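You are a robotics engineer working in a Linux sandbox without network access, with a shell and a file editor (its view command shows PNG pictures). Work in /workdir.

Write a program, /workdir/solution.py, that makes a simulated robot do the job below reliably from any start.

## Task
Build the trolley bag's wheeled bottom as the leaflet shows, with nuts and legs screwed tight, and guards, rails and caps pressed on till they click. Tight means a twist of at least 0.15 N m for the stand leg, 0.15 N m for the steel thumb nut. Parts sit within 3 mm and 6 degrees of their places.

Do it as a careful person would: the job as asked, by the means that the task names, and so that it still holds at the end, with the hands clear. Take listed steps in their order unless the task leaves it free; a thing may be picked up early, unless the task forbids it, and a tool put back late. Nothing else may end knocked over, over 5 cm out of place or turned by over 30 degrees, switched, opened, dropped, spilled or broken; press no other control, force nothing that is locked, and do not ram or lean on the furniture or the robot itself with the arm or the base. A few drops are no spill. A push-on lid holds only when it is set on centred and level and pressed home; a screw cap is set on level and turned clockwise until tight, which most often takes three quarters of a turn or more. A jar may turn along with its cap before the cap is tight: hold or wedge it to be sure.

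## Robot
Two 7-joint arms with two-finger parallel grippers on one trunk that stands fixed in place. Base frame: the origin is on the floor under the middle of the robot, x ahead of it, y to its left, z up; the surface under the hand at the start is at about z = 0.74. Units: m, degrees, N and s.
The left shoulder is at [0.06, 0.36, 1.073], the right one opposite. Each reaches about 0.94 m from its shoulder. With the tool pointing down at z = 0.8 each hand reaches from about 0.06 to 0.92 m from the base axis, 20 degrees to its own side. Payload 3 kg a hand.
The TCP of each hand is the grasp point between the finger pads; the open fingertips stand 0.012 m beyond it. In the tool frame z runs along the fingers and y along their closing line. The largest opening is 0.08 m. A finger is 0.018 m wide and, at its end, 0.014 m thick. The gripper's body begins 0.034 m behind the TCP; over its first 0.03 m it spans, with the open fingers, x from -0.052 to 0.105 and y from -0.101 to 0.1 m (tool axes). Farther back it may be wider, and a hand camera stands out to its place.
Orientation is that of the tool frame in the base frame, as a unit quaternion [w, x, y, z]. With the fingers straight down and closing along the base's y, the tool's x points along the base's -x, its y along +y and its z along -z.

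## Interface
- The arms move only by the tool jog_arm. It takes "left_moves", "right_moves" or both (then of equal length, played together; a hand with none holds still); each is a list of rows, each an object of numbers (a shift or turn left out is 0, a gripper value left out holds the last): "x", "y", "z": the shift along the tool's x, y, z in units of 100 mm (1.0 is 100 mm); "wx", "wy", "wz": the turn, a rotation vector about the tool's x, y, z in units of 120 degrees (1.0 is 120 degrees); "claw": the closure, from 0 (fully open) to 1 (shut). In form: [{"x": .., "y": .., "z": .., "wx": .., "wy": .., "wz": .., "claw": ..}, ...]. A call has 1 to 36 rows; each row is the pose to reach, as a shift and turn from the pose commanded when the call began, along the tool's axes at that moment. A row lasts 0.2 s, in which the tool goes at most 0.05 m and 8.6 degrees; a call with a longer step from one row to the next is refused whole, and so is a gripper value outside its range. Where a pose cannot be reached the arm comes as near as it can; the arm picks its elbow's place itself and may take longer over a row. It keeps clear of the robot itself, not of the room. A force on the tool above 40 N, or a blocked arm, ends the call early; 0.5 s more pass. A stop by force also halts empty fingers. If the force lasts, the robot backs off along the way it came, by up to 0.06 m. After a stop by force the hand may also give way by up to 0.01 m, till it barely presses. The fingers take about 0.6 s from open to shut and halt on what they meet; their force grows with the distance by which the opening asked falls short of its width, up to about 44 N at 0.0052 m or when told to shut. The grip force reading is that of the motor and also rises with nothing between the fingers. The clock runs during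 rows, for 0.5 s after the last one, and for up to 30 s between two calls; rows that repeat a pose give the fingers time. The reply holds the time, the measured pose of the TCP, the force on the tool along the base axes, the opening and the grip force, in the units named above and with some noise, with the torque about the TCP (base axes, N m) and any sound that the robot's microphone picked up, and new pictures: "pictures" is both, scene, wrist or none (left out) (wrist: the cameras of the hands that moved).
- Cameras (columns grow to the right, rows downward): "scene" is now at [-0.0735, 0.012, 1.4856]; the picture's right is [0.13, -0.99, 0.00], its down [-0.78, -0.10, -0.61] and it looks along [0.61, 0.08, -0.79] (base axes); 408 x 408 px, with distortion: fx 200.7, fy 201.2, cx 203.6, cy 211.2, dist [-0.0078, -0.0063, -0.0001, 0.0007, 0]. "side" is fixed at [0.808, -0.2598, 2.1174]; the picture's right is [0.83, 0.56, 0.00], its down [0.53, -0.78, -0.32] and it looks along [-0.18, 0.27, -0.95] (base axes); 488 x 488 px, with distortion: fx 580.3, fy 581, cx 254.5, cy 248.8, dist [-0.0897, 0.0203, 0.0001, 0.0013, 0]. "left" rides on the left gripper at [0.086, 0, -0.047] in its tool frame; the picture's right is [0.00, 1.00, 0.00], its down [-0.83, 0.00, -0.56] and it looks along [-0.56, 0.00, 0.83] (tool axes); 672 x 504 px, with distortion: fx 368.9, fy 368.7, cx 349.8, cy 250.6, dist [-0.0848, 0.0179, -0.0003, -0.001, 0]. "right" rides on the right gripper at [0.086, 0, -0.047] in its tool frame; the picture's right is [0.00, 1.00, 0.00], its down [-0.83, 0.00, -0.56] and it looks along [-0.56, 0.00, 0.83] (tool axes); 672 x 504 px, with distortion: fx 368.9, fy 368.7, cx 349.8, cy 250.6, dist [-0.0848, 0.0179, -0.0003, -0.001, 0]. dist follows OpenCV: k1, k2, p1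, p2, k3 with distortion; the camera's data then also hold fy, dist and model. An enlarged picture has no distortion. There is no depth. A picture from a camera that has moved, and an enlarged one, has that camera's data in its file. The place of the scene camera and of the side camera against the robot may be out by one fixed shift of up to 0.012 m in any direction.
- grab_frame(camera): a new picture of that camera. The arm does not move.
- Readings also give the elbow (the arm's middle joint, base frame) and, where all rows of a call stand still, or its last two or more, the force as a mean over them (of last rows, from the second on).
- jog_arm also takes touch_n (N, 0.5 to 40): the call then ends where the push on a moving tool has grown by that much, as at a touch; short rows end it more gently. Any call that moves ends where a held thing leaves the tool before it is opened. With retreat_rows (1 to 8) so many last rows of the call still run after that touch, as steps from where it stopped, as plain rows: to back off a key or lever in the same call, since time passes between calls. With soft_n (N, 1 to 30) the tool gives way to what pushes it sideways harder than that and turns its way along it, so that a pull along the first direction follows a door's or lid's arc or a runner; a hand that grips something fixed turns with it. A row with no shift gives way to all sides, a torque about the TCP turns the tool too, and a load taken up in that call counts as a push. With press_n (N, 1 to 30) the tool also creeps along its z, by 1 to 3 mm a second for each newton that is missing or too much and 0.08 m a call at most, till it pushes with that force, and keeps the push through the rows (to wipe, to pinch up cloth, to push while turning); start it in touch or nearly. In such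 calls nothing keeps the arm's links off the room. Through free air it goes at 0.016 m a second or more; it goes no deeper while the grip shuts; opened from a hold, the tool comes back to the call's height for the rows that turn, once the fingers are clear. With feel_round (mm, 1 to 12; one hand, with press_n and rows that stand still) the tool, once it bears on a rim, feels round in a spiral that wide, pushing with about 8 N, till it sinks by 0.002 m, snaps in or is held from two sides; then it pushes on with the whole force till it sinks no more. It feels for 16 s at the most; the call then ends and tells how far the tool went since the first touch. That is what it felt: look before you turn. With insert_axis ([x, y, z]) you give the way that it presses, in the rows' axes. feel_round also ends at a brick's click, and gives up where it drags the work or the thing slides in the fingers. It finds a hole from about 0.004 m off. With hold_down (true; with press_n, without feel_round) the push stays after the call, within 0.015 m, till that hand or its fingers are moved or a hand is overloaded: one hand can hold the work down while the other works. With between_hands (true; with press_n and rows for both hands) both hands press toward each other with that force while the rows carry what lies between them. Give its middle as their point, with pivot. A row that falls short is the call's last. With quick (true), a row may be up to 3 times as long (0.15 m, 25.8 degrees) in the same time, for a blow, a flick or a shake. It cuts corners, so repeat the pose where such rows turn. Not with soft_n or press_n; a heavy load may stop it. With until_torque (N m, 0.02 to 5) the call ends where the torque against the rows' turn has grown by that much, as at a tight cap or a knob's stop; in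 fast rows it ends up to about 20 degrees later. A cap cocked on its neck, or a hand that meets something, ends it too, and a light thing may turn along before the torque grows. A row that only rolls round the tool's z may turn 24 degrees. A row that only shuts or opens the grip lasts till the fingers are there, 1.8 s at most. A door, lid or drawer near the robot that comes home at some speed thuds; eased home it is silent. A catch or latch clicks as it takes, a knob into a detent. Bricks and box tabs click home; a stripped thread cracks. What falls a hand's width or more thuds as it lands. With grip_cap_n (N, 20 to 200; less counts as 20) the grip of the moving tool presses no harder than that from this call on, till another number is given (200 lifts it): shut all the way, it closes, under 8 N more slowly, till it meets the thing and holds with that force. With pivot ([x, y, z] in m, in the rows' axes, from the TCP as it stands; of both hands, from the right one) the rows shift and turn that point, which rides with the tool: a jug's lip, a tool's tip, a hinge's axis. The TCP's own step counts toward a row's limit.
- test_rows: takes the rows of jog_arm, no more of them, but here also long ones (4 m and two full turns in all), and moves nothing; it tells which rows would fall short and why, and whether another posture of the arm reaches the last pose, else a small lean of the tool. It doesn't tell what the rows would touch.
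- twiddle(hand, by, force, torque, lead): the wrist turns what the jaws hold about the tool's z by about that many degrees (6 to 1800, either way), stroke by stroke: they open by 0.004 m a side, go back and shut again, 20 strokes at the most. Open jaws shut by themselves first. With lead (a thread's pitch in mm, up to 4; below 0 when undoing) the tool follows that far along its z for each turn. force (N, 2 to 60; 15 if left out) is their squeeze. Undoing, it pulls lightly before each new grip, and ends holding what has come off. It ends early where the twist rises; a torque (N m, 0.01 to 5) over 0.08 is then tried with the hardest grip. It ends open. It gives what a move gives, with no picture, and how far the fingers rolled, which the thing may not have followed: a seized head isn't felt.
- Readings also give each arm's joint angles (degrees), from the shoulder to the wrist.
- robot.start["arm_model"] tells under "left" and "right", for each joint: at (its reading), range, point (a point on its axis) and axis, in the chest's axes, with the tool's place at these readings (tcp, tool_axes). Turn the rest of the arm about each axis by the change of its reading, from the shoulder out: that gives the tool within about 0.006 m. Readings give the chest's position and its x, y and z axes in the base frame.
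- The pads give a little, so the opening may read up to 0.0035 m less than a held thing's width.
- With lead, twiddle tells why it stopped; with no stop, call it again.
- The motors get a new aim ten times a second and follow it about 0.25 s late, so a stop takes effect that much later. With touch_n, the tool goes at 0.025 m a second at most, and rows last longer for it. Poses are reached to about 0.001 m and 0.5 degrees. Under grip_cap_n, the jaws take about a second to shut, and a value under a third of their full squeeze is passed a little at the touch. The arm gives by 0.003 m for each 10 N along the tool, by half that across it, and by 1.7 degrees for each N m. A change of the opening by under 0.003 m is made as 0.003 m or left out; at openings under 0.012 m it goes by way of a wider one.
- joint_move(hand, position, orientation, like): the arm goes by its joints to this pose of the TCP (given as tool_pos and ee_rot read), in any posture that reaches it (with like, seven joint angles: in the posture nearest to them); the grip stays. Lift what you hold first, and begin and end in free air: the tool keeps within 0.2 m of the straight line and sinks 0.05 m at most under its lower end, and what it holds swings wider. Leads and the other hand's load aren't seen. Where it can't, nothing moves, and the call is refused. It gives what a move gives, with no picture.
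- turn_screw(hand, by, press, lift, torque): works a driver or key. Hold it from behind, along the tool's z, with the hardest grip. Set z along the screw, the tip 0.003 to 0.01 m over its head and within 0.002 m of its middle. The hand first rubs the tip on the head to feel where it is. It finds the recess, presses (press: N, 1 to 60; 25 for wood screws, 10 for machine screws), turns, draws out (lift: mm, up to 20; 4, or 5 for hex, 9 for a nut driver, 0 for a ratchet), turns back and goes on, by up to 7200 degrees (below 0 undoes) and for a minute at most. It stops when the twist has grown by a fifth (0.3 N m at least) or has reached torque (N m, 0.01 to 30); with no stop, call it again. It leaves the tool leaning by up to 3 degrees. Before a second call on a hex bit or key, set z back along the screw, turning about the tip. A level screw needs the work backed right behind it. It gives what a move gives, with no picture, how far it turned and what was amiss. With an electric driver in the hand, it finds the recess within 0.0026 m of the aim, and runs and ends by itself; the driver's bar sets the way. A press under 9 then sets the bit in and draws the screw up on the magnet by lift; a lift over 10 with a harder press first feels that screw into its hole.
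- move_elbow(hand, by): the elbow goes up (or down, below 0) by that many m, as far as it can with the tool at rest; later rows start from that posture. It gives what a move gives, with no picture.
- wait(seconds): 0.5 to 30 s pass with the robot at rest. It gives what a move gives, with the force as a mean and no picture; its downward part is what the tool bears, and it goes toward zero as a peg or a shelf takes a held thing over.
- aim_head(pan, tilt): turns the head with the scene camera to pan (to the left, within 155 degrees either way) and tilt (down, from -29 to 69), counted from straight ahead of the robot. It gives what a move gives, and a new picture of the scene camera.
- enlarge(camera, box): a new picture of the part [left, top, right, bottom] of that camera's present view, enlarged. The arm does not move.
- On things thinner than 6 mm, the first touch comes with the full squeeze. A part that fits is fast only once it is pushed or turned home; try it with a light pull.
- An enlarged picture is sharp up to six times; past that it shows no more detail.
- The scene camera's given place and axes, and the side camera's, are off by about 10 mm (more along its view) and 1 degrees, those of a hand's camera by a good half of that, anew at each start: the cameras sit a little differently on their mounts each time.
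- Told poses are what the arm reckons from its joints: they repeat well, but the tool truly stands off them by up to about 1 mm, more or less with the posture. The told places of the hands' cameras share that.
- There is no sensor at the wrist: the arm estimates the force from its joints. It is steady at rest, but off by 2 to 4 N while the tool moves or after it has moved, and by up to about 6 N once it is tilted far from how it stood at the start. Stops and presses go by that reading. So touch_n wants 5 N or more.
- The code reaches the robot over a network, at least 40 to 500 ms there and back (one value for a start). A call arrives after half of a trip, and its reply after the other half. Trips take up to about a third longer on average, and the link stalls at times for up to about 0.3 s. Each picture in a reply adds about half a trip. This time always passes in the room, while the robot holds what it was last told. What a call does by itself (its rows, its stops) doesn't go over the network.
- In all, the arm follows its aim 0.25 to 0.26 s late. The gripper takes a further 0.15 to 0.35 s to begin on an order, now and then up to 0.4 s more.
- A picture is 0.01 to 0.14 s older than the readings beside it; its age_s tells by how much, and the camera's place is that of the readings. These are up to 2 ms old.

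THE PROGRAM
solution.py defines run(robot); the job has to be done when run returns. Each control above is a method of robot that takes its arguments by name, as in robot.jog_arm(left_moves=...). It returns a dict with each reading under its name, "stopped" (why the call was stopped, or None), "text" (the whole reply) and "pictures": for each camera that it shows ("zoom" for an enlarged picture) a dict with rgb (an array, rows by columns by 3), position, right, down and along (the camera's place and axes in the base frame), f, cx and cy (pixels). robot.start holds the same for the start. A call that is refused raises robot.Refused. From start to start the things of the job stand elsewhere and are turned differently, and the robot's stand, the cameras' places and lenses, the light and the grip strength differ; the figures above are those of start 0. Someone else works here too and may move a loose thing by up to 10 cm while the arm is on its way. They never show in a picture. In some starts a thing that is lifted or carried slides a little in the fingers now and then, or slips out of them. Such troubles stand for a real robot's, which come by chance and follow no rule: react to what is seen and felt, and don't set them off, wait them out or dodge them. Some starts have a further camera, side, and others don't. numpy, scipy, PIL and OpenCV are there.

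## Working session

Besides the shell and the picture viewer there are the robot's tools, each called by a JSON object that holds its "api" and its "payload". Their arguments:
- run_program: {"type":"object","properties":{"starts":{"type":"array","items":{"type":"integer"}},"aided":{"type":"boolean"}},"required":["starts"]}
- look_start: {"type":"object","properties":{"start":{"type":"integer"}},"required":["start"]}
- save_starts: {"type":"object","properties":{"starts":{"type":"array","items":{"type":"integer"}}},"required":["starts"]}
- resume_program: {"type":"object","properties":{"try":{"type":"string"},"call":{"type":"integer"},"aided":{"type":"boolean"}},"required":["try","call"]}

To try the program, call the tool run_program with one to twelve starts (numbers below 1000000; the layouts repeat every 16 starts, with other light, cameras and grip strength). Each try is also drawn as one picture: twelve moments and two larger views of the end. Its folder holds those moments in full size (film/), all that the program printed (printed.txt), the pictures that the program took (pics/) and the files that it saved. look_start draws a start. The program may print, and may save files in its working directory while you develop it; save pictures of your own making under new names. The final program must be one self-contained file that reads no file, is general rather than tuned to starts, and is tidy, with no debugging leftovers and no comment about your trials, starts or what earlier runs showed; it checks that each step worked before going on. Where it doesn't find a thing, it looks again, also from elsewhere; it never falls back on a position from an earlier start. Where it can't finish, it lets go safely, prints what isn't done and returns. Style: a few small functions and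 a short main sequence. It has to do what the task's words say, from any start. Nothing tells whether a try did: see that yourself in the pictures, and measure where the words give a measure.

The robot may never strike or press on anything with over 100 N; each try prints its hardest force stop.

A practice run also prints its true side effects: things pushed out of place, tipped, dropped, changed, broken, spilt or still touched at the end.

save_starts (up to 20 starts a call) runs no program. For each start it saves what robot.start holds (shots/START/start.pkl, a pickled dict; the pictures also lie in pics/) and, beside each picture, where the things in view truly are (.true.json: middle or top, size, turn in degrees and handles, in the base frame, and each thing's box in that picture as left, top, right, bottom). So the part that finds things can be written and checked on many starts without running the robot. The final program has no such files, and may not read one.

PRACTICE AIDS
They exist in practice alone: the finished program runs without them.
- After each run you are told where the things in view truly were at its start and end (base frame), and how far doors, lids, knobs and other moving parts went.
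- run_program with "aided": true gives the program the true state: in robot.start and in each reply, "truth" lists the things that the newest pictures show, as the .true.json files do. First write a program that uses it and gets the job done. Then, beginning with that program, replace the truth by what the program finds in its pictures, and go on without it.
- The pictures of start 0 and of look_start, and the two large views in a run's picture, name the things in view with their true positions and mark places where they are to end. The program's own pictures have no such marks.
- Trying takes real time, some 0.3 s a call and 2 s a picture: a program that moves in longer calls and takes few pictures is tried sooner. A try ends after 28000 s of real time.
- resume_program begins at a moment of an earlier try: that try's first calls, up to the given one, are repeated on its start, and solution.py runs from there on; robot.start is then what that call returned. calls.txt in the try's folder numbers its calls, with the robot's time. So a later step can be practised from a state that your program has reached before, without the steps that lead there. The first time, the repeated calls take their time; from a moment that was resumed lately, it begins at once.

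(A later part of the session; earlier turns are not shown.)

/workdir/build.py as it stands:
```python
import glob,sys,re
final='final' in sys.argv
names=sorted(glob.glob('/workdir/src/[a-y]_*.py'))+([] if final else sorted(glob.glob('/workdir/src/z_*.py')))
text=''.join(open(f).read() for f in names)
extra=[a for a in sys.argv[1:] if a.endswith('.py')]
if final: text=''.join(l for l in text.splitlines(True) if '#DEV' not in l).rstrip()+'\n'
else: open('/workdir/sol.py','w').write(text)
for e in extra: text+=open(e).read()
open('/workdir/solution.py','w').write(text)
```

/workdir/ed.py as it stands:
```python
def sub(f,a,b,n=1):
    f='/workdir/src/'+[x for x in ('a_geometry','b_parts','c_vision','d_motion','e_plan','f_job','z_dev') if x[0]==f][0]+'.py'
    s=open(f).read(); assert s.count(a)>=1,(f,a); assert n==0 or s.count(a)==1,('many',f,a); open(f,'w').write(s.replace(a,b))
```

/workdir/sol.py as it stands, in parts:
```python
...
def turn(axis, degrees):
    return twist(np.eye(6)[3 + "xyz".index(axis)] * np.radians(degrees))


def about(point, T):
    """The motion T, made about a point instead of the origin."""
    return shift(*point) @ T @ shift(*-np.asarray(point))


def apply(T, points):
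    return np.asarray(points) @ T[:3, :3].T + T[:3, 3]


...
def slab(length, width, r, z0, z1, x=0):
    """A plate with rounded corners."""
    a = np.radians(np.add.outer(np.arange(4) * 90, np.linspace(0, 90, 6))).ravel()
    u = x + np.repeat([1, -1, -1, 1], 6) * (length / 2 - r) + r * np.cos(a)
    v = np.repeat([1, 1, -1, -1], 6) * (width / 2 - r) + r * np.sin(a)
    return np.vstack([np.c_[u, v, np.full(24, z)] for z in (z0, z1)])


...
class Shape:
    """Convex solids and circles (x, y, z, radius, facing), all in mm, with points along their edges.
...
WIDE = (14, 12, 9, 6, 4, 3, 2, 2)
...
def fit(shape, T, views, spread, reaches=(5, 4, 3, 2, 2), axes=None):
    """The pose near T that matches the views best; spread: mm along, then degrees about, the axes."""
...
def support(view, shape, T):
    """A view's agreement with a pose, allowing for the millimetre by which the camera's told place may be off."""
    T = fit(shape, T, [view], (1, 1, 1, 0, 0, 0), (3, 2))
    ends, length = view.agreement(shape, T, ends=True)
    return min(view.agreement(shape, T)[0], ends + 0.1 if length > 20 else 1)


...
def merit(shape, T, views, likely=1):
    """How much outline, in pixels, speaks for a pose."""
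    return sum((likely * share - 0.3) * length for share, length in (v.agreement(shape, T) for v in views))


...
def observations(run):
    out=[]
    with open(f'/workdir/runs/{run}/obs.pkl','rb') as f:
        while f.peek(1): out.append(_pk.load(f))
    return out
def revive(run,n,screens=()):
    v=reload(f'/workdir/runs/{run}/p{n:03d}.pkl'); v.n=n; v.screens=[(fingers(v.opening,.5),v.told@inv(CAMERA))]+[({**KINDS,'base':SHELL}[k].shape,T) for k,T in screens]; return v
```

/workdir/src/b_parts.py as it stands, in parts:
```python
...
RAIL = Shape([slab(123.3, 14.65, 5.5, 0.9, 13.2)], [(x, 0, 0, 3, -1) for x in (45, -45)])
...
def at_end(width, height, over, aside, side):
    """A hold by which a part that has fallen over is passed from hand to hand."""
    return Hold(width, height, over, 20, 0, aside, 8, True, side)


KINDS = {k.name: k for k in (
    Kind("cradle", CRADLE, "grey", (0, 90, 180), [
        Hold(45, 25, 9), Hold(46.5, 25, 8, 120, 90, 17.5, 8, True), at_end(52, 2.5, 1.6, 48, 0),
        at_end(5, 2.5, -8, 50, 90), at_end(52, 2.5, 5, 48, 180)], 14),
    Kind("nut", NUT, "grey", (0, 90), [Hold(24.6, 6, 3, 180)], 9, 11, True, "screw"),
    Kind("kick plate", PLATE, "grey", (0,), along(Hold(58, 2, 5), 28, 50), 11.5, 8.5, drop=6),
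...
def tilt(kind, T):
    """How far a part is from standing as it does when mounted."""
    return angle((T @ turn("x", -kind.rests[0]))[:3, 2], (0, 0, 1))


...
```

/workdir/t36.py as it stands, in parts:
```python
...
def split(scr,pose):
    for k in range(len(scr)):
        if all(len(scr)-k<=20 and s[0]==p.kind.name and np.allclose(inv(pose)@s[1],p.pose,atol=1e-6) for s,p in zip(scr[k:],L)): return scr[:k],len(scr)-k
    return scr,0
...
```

```bash
cd /workdir && cat > t61.py <<'E'
from cases import *
obs=[]
for r in ('024_start32','024_start33','024_start35','024_start36','024_start38','031_start34'):
    for what,name,pose,vs in observations(r):
        if name=='rail' and (what=='measure' and len(vs)==2 or what=='hover'): obs.append((what,pose,[revive(r,n,s) for n,s in vs]))
obs=[o for o in obs if o[0]=='measure']+[o for o in obs if o[0]=='hover'][-7:]
print([(o[0][0],round(tilt(KINDS['rail'],o[1]))) for o in obs])
def model(L,W,H,r,c=5.7):
    return Shape([np.vstack([slab(L-2*d,W-2*d,c-d,z,H-z) for d,z in ((0,r),(0.29*r,0.29*r),(r,0))])],[(x,0,0,3,-1) for x in (45,-45)])
for dims in [None,(123.6,15,14,1.3),(123.6,15,14,2),(123.6,14.8,13.8,1.3),(124,15,14,1.6),(124,15.2,14,1.6),(124,15,13.7,1.6),(123.3,14.8,13.6,1.0)]:
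    sh=model(*dims) if dims else RAIL; A=[];T=[]
    for what,pose,vs in obs:
        P=fit(sh,pose,vs,(3,3,3,5,5,5),WIDE[3:]); A.append(min(support(v,sh,P) for v in vs)); T.append((round(tilt(KINDS['rail'],P)),round(apply(P,sh.middle)[2]*1e3,1)))
    print(dims,np.round(np.mean(A),3),np.round(A,2),[t for t,o in zip(T,obs) if o[0]=='measure'][-5:])
E
python3 t61.py
```

```text
[('m', 1), ('m', 1), ('m', 1), ('m', 1), ('m', 0), ('m', 1), ('m', 0), ('m', 0), ('m', 7), ('m', 1), ('m', 2), ('m', 15), ('m', 1), ('m', 0), ('m', 83), ('h', 0), ('h', 1), ('h', 0), ('h', 45), ('h', 90), ('h', 90), ('h', 134)]
None 0.745 [0.68 0.74 0.85 0.67 0.71 0.73 0.73 0.74 0.48 0.94 0.87 0.92 0.92 0.75 0.74 0.77 0.77 0.76 0.7  0.49 0.55 0.89] [(2, 775.0), (1, 755.0), (1, 755.0), (0, 755.9), (82, 775.9)]
(123.6, 15, 14, 1.3) 0.751 [0.8  0.73 0.89 0.69 0.65 0.69 0.76 0.88 0.74 0.93 0.88 0.91 0.92 0.83 0.79 0.69 0.69 0.72 0.75 0.45 0.49 0.66] [(0, 774.7), (1, 754.8), (1, 754.8), (3, 756.0), (87, 775.7)]
(123.6, 15, 14, 2) 0.701 [0.75 0.71 0.83 0.69 0.66 0.7  0.76 0.83 0.69 0.79 0.81 0.82 0.8  0.79 0.72 0.58 0.6  0.62 0.64 0.54 0.48 0.61] [(1, 775.2), (1, 755.2), (1, 755.2), (3, 756.2), (82, 775.9)]
(123.6, 14.8, 13.8, 1.3) 0.769 [0.82 0.68 0.88 0.75 0.71 0.76 0.75 0.83 0.69 0.91 0.87 0.88 0.89 0.85 0.84 0.69 0.68 0.72 0.74 0.62 0.6  0.73] [(0, 774.9), (1, 754.9), (1, 754.9), (3, 756.1), (88, 775.9)]
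(124, 15, 14, 1.6) 0.733 [0.78 0.68 0.89 0.72 0.67 0.72 0.75 0.79 0.74 0.91 0.88 0.88 0.89 0.82 0.68 0.63 0.65 0.65 0.7  0.63 0.4  0.68] [(0, 774.8), (1, 754.8), (1, 754.8), (3, 756.1), (82, 775.6)]
(124, 15.2, 14, 1.6) 0.731 [0.7  0.7  0.89 0.66 0.65 0.75 0.76 0.88 0.72 0.93 0.88 0.91 0.9  0.77 0.68 0.65 0.64 0.66 0.71 0.63 0.42 0.6 ] [(0, 774.8), (1, 754.7), (1, 754.7), (3, 755.8), (82, 775.5)]
(124, 15, 13.7, 1.6) 0.734 [0.75 0.67 0.88 0.72 0.66 0.7  0.77 0.88 0.74 0.86 0.88 0.87 0.85 0.77 0.82 0.62 0.65 0.66 0.67 0.55 0.55 0.66] [(0, 775.0), (1, 754.9), (1, 754.9), (1, 756.2), (86, 775.9)]
(123.3, 14.8, 13.6, 1.0) 0.767 [0.84 0.73 0.9  0.68 0.69 0.77 0.76 0.83 0.69 0.93 0.89 0.91 0.92 0.83 0.87 0.75 0.69 0.77 0.76 0.44 0.5  0.71] [(0, 774.8), (1, 755.0), (1, 755.0), (1, 756.2), (88, 775.9)]
```

```bash
cd /workdir && python3 - <<'E'
from ed import sub
sub('b','RAIL = Shape([slab(123.3, 14.65, 5.5, 0.9, 13.2)], [(x, 0, 0, 3, -1) for x in (45, -45)])','''RAIL = Shape([np.vstack([slab(123.5 - 2 * d, 14.8 - 2 * d, 5.7 - d, z, 13.7 - z) for d, z in ((0, 1.1), (0.3, 0.3), (1.1, 0))])],
             [(x, 0, 0, 3, -1) for x in (45, -45)])''')
E
python3 build.py; cat > t62.py <<'E'
from cases import *
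import glob
runs=[r.split('/')[1] for r in sorted(glob.glob('runs/02[245]_*'))]+['031_start34']
for r in runs:
    out=[]
    for what,name,pose,vs in observations(r):
        if name=='rail' and what=='measure' and len(vs)==2:
            vs=[revive(r,n,s) for n,s in vs]; res=[]
            for roll in (0,180,90,270):
                P=fit(RAIL,pose@about(RAIL.middle,turn('x',roll)),vs,(3,3,3,5,5,5),WIDE[2:]); res.append((merit(RAIL,P,vs),round(tilt(KINDS['rail'],P)),P))
            up=max([m for m,t,_ in res if t<45] or [0]); dn=max([m for m,t,_ in res if t>135] or [0]); sd=max([m for m,t,_ in res if 45<=t<=135] or [0])
            best=max(res,key=lambda x:x[0])
            out.append(f"t{best[1]} {up:.0f}/{sd:.0f}/{dn:.0f} {min(support(v,RAIL,best[2]) for v in vs):.2f}")
    print(r,*out,sep=' | ',flush=True)
E
python3 t62.py
```

```text
022_start17 | t3 1010/692/976 0.82 | t0 1011/713/977 0.90
022_start18 | t2 1097/669/1060 0.76 | t1 864/568/827 0.69 | t2 1076/716/1037 0.83
022_start19 | t2 892/592/861 0.71 | t2 957/648/925 0.75
022_start20 | t0 1128/995/1088 0.91 | t1 941/897/898 0.78
022_start21 | t2 1051/664/1013 0.81 | t1 1136/689/1085 0.75 | t3 996/659/960 0.83 | t1 1037/653/991 0.70
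022_start22 | t1 1025/700/992 0.93 | t2 768/645/720 0.72 | t0 1142/801/1107 0.92 | t0 1141/814/1104 0.92
022_start23 | t3 953/636/923 0.78 | t0 957/742/915 0.63 | t2 978/622/945 0.77
022_start25 | t2 1011/662/975 0.80 | t0 1160/656/1109 0.75 | t2 1015/722/976 0.81 | t1 1020/879/974 0.76
022_start26 | t0 1143/795/1083 0.85 | t1 1083/717/1048 0.80
022_start27 | t0 1047/970/1014 0.89 | t0 1054/814/1019 0.90 | t0 1055/774/1019 0.90
022_start30 | t0 1057/930/1022 0.89 | t0 1098/814/1061 0.84
022_start31 | t3 958/591/923 0.74 | t2 866/636/830 0.66
024_start32 | t3 962/675/926 0.84 | t1 883/608/848 0.73 | t0 1077/904/1043 0.90
024_start33 | t3 989/614/956 0.75 | t3 923/637/892 0.70
024_start34 | t1 1012/650/979 0.82 | t2 1008/738/973 0.81
024_start35 | t3 805/578/776 0.74 | t1 828/592/804 0.76
024_start36 | t3 1080/695/1045 0.85 | t93 728/791/703 0.42
024_start37 | t1 998/641/966 0.81 | t0 946/614/905 0.75 | t3 1001/555/968 0.81 | t1 921/608/881 0.68
024_start38 | t1 1033/717/1003 0.93 | t0 941/918/888 0.90 | t1 1123/700/1092 0.90 | t1 1156/705/1123 0.91
024_start39 | t2 944/543/912 0.71 | t0 948/667/909 0.76 | t3 890/545/856 0.75
024_start40 | t2 1062/671/1024 0.80 | t2 1033/713/996 0.82
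024_start41 | t3 943/671/910 0.71 | t1 1180/758/1144 0.81 | t1 978/686/938 0.80 | t1 1065/677/1026 0.80
024_start42 | t2 1015/644/980 0.78 | t2 1031/630/991 0.77 | t1 1117/678/1081 0.78
024_start43 | t2 1079/678/1039 0.83 | t2 1021/725/986 0.81
025_start0 | t4 908/531/870 0.76 | t2 900/635/865 0.74
025_start13 | t1 1135/759/1096 0.76 | t2 863/656/837 0.54
025_start17 | t0 1036/740/1005 0.89 | t0 1020/739/987 0.89 | t0 1001/733/968 0.84 | t5 101/79/80 0.56
025_start18 | t2 1085/701/1048 0.83 | t1 916/527/880 0.71 | t2 1051/719/1013 0.85 | t2 1098/709/1060 0.80 | t1 1001/549/968 0.74
025_start19 | t2 908/622/878 0.71 | t2 882/584/854 0.70 | t2 956/643/925 0.75 | t89 329/498/297 0.37 | t73 495/568/459 0.49
025_start21 | t2 1061/689/1025 0.83 | t1 1059/665/1017 0.78 | t2 973/665/937 0.80 | t0 1047/673/1003 0.64 | t86 681/725/644 0.74 | t1 825/718/785 0.47 | t2 792/751/753 0.50 | t1 839/754/801 0.49 | t1 865/748/824 0.44
025_start23 | t2 981/593/950 0.78 | t0 975/682/936 0.72 | t2 961/600/932 0.75 | t179 791/678/817 0.72 | t84 156/354/168 0.26 | t92 634/792/655 0.44 | t92 644/821/675 0.45 | t97 475/682/504 0.37 | t92 651/812/655 0.45 | t93 700/810/718 0.43
025_start26 | t1 1080/747/1042 0.81 | t1 1071/749/1033 0.81 | t179 1024/771/1031 0.74 | t1 199/3/162 0.72 | t87 292/729/438 0.49 | t2 441/125/276 0.68 | t86 684/731/629 0.58
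025_start4 | t88 406/519/368 0.34 | t3 899/530/871 0.73 | t12 495/371/461 0.17 | t46 389/409/381 0.51 | t6 164/121/152 0.16 | t3 462/443/432 0.38 | t92 483/565/447 0.48 | t92 437/523/403 0.24 | t12 522/392/488 0.16 | t12 465/340/443 0.16 | t88 431/513/398 0.26
025_start6 | t0 1056/768/1029 0.87 | t1 982/691/955 0.90 | t1 1025/899/995 0.86 | t27 317/315/308 0.40 | t152 -162/-162/-115 0.29 | t16 -84/-98/-158 0.24
025_start8 | t3 1087/1029/1044 0.80 | t0 1068/776/1029 0.91
025_start9 | t0 969/690/939 0.87 | t1 1056/945/1015 0.79 | t0 925/764/893 0.86 | t1 978/746/949 0.86 | t1 1131/635/1091 0.81 | t1 947/709/917 0.85 | t1 936/738/907 0.86 | t1 978/638/948 0.85 | t0 1116/703/1077 0.84 | t1 956/731/925 0.87 | t1 1131/715/1097 0.82 | t1 952/648/922 0.86 | t1 970/632/940 0.85 | t1 977/661/946 0.85 | t82 171/199/147 0.16 | t2 736/585/689 0.61 | t0 730/628/696 0.67
031_start34 | t3 1011/641/978 0.87 | t92 662/899/630 0.88
```

```bash
cd /workdir && python3 - <<'E'
from ed import sub
sub('b','at_end(14, 6.9, 5, 48, 90)','at_end(13.9, 6.9, 5, 48, 90)')
E
python3 build.py e24.py
```

```text
(no output)
```

{"api": "resume_program", "payload": {"try": "024_start34", "call": 33, "aided": true}}

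```text
start 34: the program ran to its end; ended at 509 s after 180 calls; force stops 0; side effects: none; picture: runs/032_start34/film.png
truly, at the start (base frame, m): wheel cradle middle [0.615, 0.408, 0.772], turned -90.0 degrees; trolley wheel middle [0.64, 0.232, 0.776], turned 8.0 degrees; red leg collar middle [0.421, 0.472, 0.744], turned -130.0 degrees; wheel cradle middle [0.615, 0.32, 0.772], turned -90.0 degrees; trolley wheel middle [0.55, 0.232, 0.776], turned 8.0 degrees; red leg collar middle [0.398, 0.373, 0.752], turned -150.0 degrees; kick plate middle [0.645, -0.235, 0.758], turned -90.0 degrees; teal grab handle middle [0.469, -0.235, 0.762], turned -90.0 degrees; steel thumb nut middle [0.377, -0.411, 0.746], turned 2.0 degrees; steel thumb nut middle [0.381, -0.275, 0.754], turned 153.0 degrees; steel thumb nut middle [0.508, -0.333, 0.754], turned 143.0 degrees; steel thumb nut middle [0.535, -0.414, 0.746], turned 50.0 degrees; red wheel guard middle [0.482, 0.408, 0.752], turned -90.0 degrees; red wheel guard middle [0.491, 0.324, 0.752], turned 115.0 degrees; stand leg middle [0.489, 0.218, 0.762], turned -42.0 degrees; stand leg middle [0.377, 0.268, 0.762], turned -136.0 degrees
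truly, at the end (base frame, m): wheel cradle middle [0.615, 0.408, 0.772], turned -90.0 degrees; trolley wheel middle [0.64, 0.232, 0.776], turned 8.0 degrees; red leg collar middle [0.421, 0.472, 0.744], turned -130.0 degrees; wheel cradle middle [0.615, 0.32, 0.772], turned -90.0 degrees; trolley wheel middle [0.55, 0.232, 0.776], turned 8.0 degrees; red leg collar middle [0.398, 0.373, 0.752], turned -150.0 degrees; kick plate middle [0.645, -0.235, 0.758], turned -90.0 degrees; teal grab handle middle [0.469, -0.235, 0.762], turned -90.0 degrees; steel thumb nut middle [0.377, -0.411, 0.746], turned 2.0 degrees; steel thumb nut middle [0.381, -0.275, 0.754], turned 153.0 degrees; steel thumb nut middle [0.508, -0.333, 0.754], turned 143.0 degrees; steel thumb nut middle [0.535, -0.414, 0.746], turned 50.0 degrees; red wheel guard middle [0.482, 0.408, 0.752], turned -90.0 degrees; red wheel guard middle [0.491, 0.324, 0.752], turned 115.0 degrees; stand leg middle [0.489, 0.218, 0.762], turned -42.0 degrees; stand leg middle [0.377, 0.268, 0.762], turned -136.0 degrees
topple rail 90 36.8
  -> rail [ 1. -0.  1.] tilt 97 yaw -45 0.62 pic 5
topple rail 180 36.2
  -> rail [ 1. -0.  2.] tilt 179 yaw -135 0.7 pic 11
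rail moved False True 13.9
rail moved False True 14.7
```

```bash
cd /workdir && grep -vE "^   \." runs/032_start34/log.txt | grep -v picture | grep -vE "^(base|cost)" | cut -c1-120 | tail -54
```

```text
measure rail [ 575.6 -218.8  756. ] 0.0 0.85 [0.85, 0.92]
taken -0.5 [ 0.2 -0.1 -0.5  0.2  0.1  0.2]
held rail [ 0.3 -0.1  0.9 -0.7  0.7  0.5] 0.66
taken -0.4 [ 0.9  0.2 -0.1  0.1 -0.2 -0.1]
held rail [ 0.  -0.1 -1.5  0.1  0.8  0.2] 0.72
lowered [-0.   0.3  1. ]
measure rail [524.5 -31.1 775.8] 92.8 0.85 [0.85, 0.89]
taken -0.5 [-0.7  0.4 -1.2 -0.1 -0.2 -0.3]
held rail [ 1.6 -0.2 -0.5 -0.4  0.3 -0.3] 0.67
taken 0.0 [-0.2 -0.2  0.1  0.2 -0.2 -0.1]
held rail [-1.5  0.2  0.4  0.1 -0.8 -0.2] 0.73
lowered [-0.1 -0.1 -0.1]
STATE rail 274.6
measure rail [525.4  69.8 773.9] 178.4 0.73 [0.73, 0.87]
plan right False [46. -0. -2.] [-45.   0. -90.] [ -1. -45.   7.] 90 9.2 0 True
measure rail [524.7  69.7 775.5] 179.6 0.72 [0.72, 0.75]
taken -0.2 [ 0.2 -0.2  0.9 -0.1 -0.  -0.1]
held rail [ 0.6 -0.1 -0.8  0.1  0.3 -0.2] 0.62
taken -0.5 [-0.3  0.2 -0.2 -0.1  0.   0. ]
held rail [ 0.8 -0.3 -0.1 -0.1  0.4 -0.6] 0.74
lowered [ 0.  -0.5  1.1]
measure rail [522.6 -33.3 776.1] 91.2 0.84 [0.84, 0.92]
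plan left False [-46.   0.   1.] [ 45.   0. -90.] [-6. 50.  0.] 0 8 0 True
measure rail [523.2 -32.4 773.1] 95.0 0.7 [0.82, 0.7]
taken -0.5 [-0.1 -0.2  0.8 -0.1 -0.2  0.3]
held rail [ 1.1 -0.1 -0.8  0.4  2.8 -0. ] 0.7
taken -0.2 [ 0.4  0.2 -0.1 -0.1  0.1 -0. ]
held rail [-0.4 -0.1 -1.   0.   1.1  0. ] 0.73
lowered [-0.2 -0.1  1.7]
measure rail [525.1  70.6 774.5] 0.0 0.78 [0.78, 0.92]
plan right True [45. -0.  0.] [90. -0.  0.] [80.  0.  4.] 0 0 0 False
measure rail [524.6  70.7 776. ] 0.0 0.75 [0.75, 0.79]
```

```bash
cd /workdir && python3 build.py e21.py && cat sl.sh t48.py t49.py | head -60
```

```text
#!/bin/bash
# summary of a log: sl.sh run_dir [from-pattern]
grep -v '^   \. \|^   picture' runs/$1/log.txt | cut -c1-${2:-200}
# t48.py RUN : injections with pictures following
import sys,re,pickle,numpy as np
for run in sys.argv[1:]:
    L=open(f'runs/{run}/log.txt').read().split('\n'); st=None; pic=0; ev=[]
    for l in L:
        if l.startswith('STATE'): st=l.split()[1]
        if l.startswith('   picture'): pic=int(l.split()[1])
        if l.startswith('INJECT'): ev.append((st,pic,' '.join(l.split()[1:]).split('[')[0].strip()))
    print(run,*[f'{k}:{s}:p{p+1}' for s,p,k in ev])
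# t49.py RUN:s0:s1 compact log between states
import sys,re
for a in sys.argv[1:]:
    run,s0,s1=a.split(':'); L=open(f'runs/025_start{run}/log.txt' if run.isdigit() else f'runs/{run}/log.txt').read().split('\n'); st=-1; out=[]; pic=0
    for l in L:
        if l.startswith('STATE'): st=int(l.split()[1])
        if l.startswith('   picture'): pic=int(l.split()[1])
        if int(s0)<=st<=int(s1):
            w=l.split()
            if l.startswith('measure'):
                m=re.match(r'measure [a-z ]+\[([^\]]+)\] (\S+) \S+ \[([^\]]+)\]',l); out.append(f"p{pic}m({','.join(str(round(float(x))) for x in m.group(1).split())} t{float(m.group(2)):.0f} {min(map(float,m.group(3).split(',')))})")
            if l.startswith('cost') and w[1]=='inf': out.append(f'c(s{w[5]} f{w[7]})')
            if l.startswith('INJECT'): out.append(f'INJ@p{pic}')
            if l.startswith('taken'): out.append('take')
            if l.startswith('TROUBLE') and 'injected' not in l: out.append('T:'+' '.join(w[-4:]))
    o=[]
    for x in out:
        if not(o and o[-1]==x): o.append(x)
    print(a,' '.join(o)[:int(650)])
```

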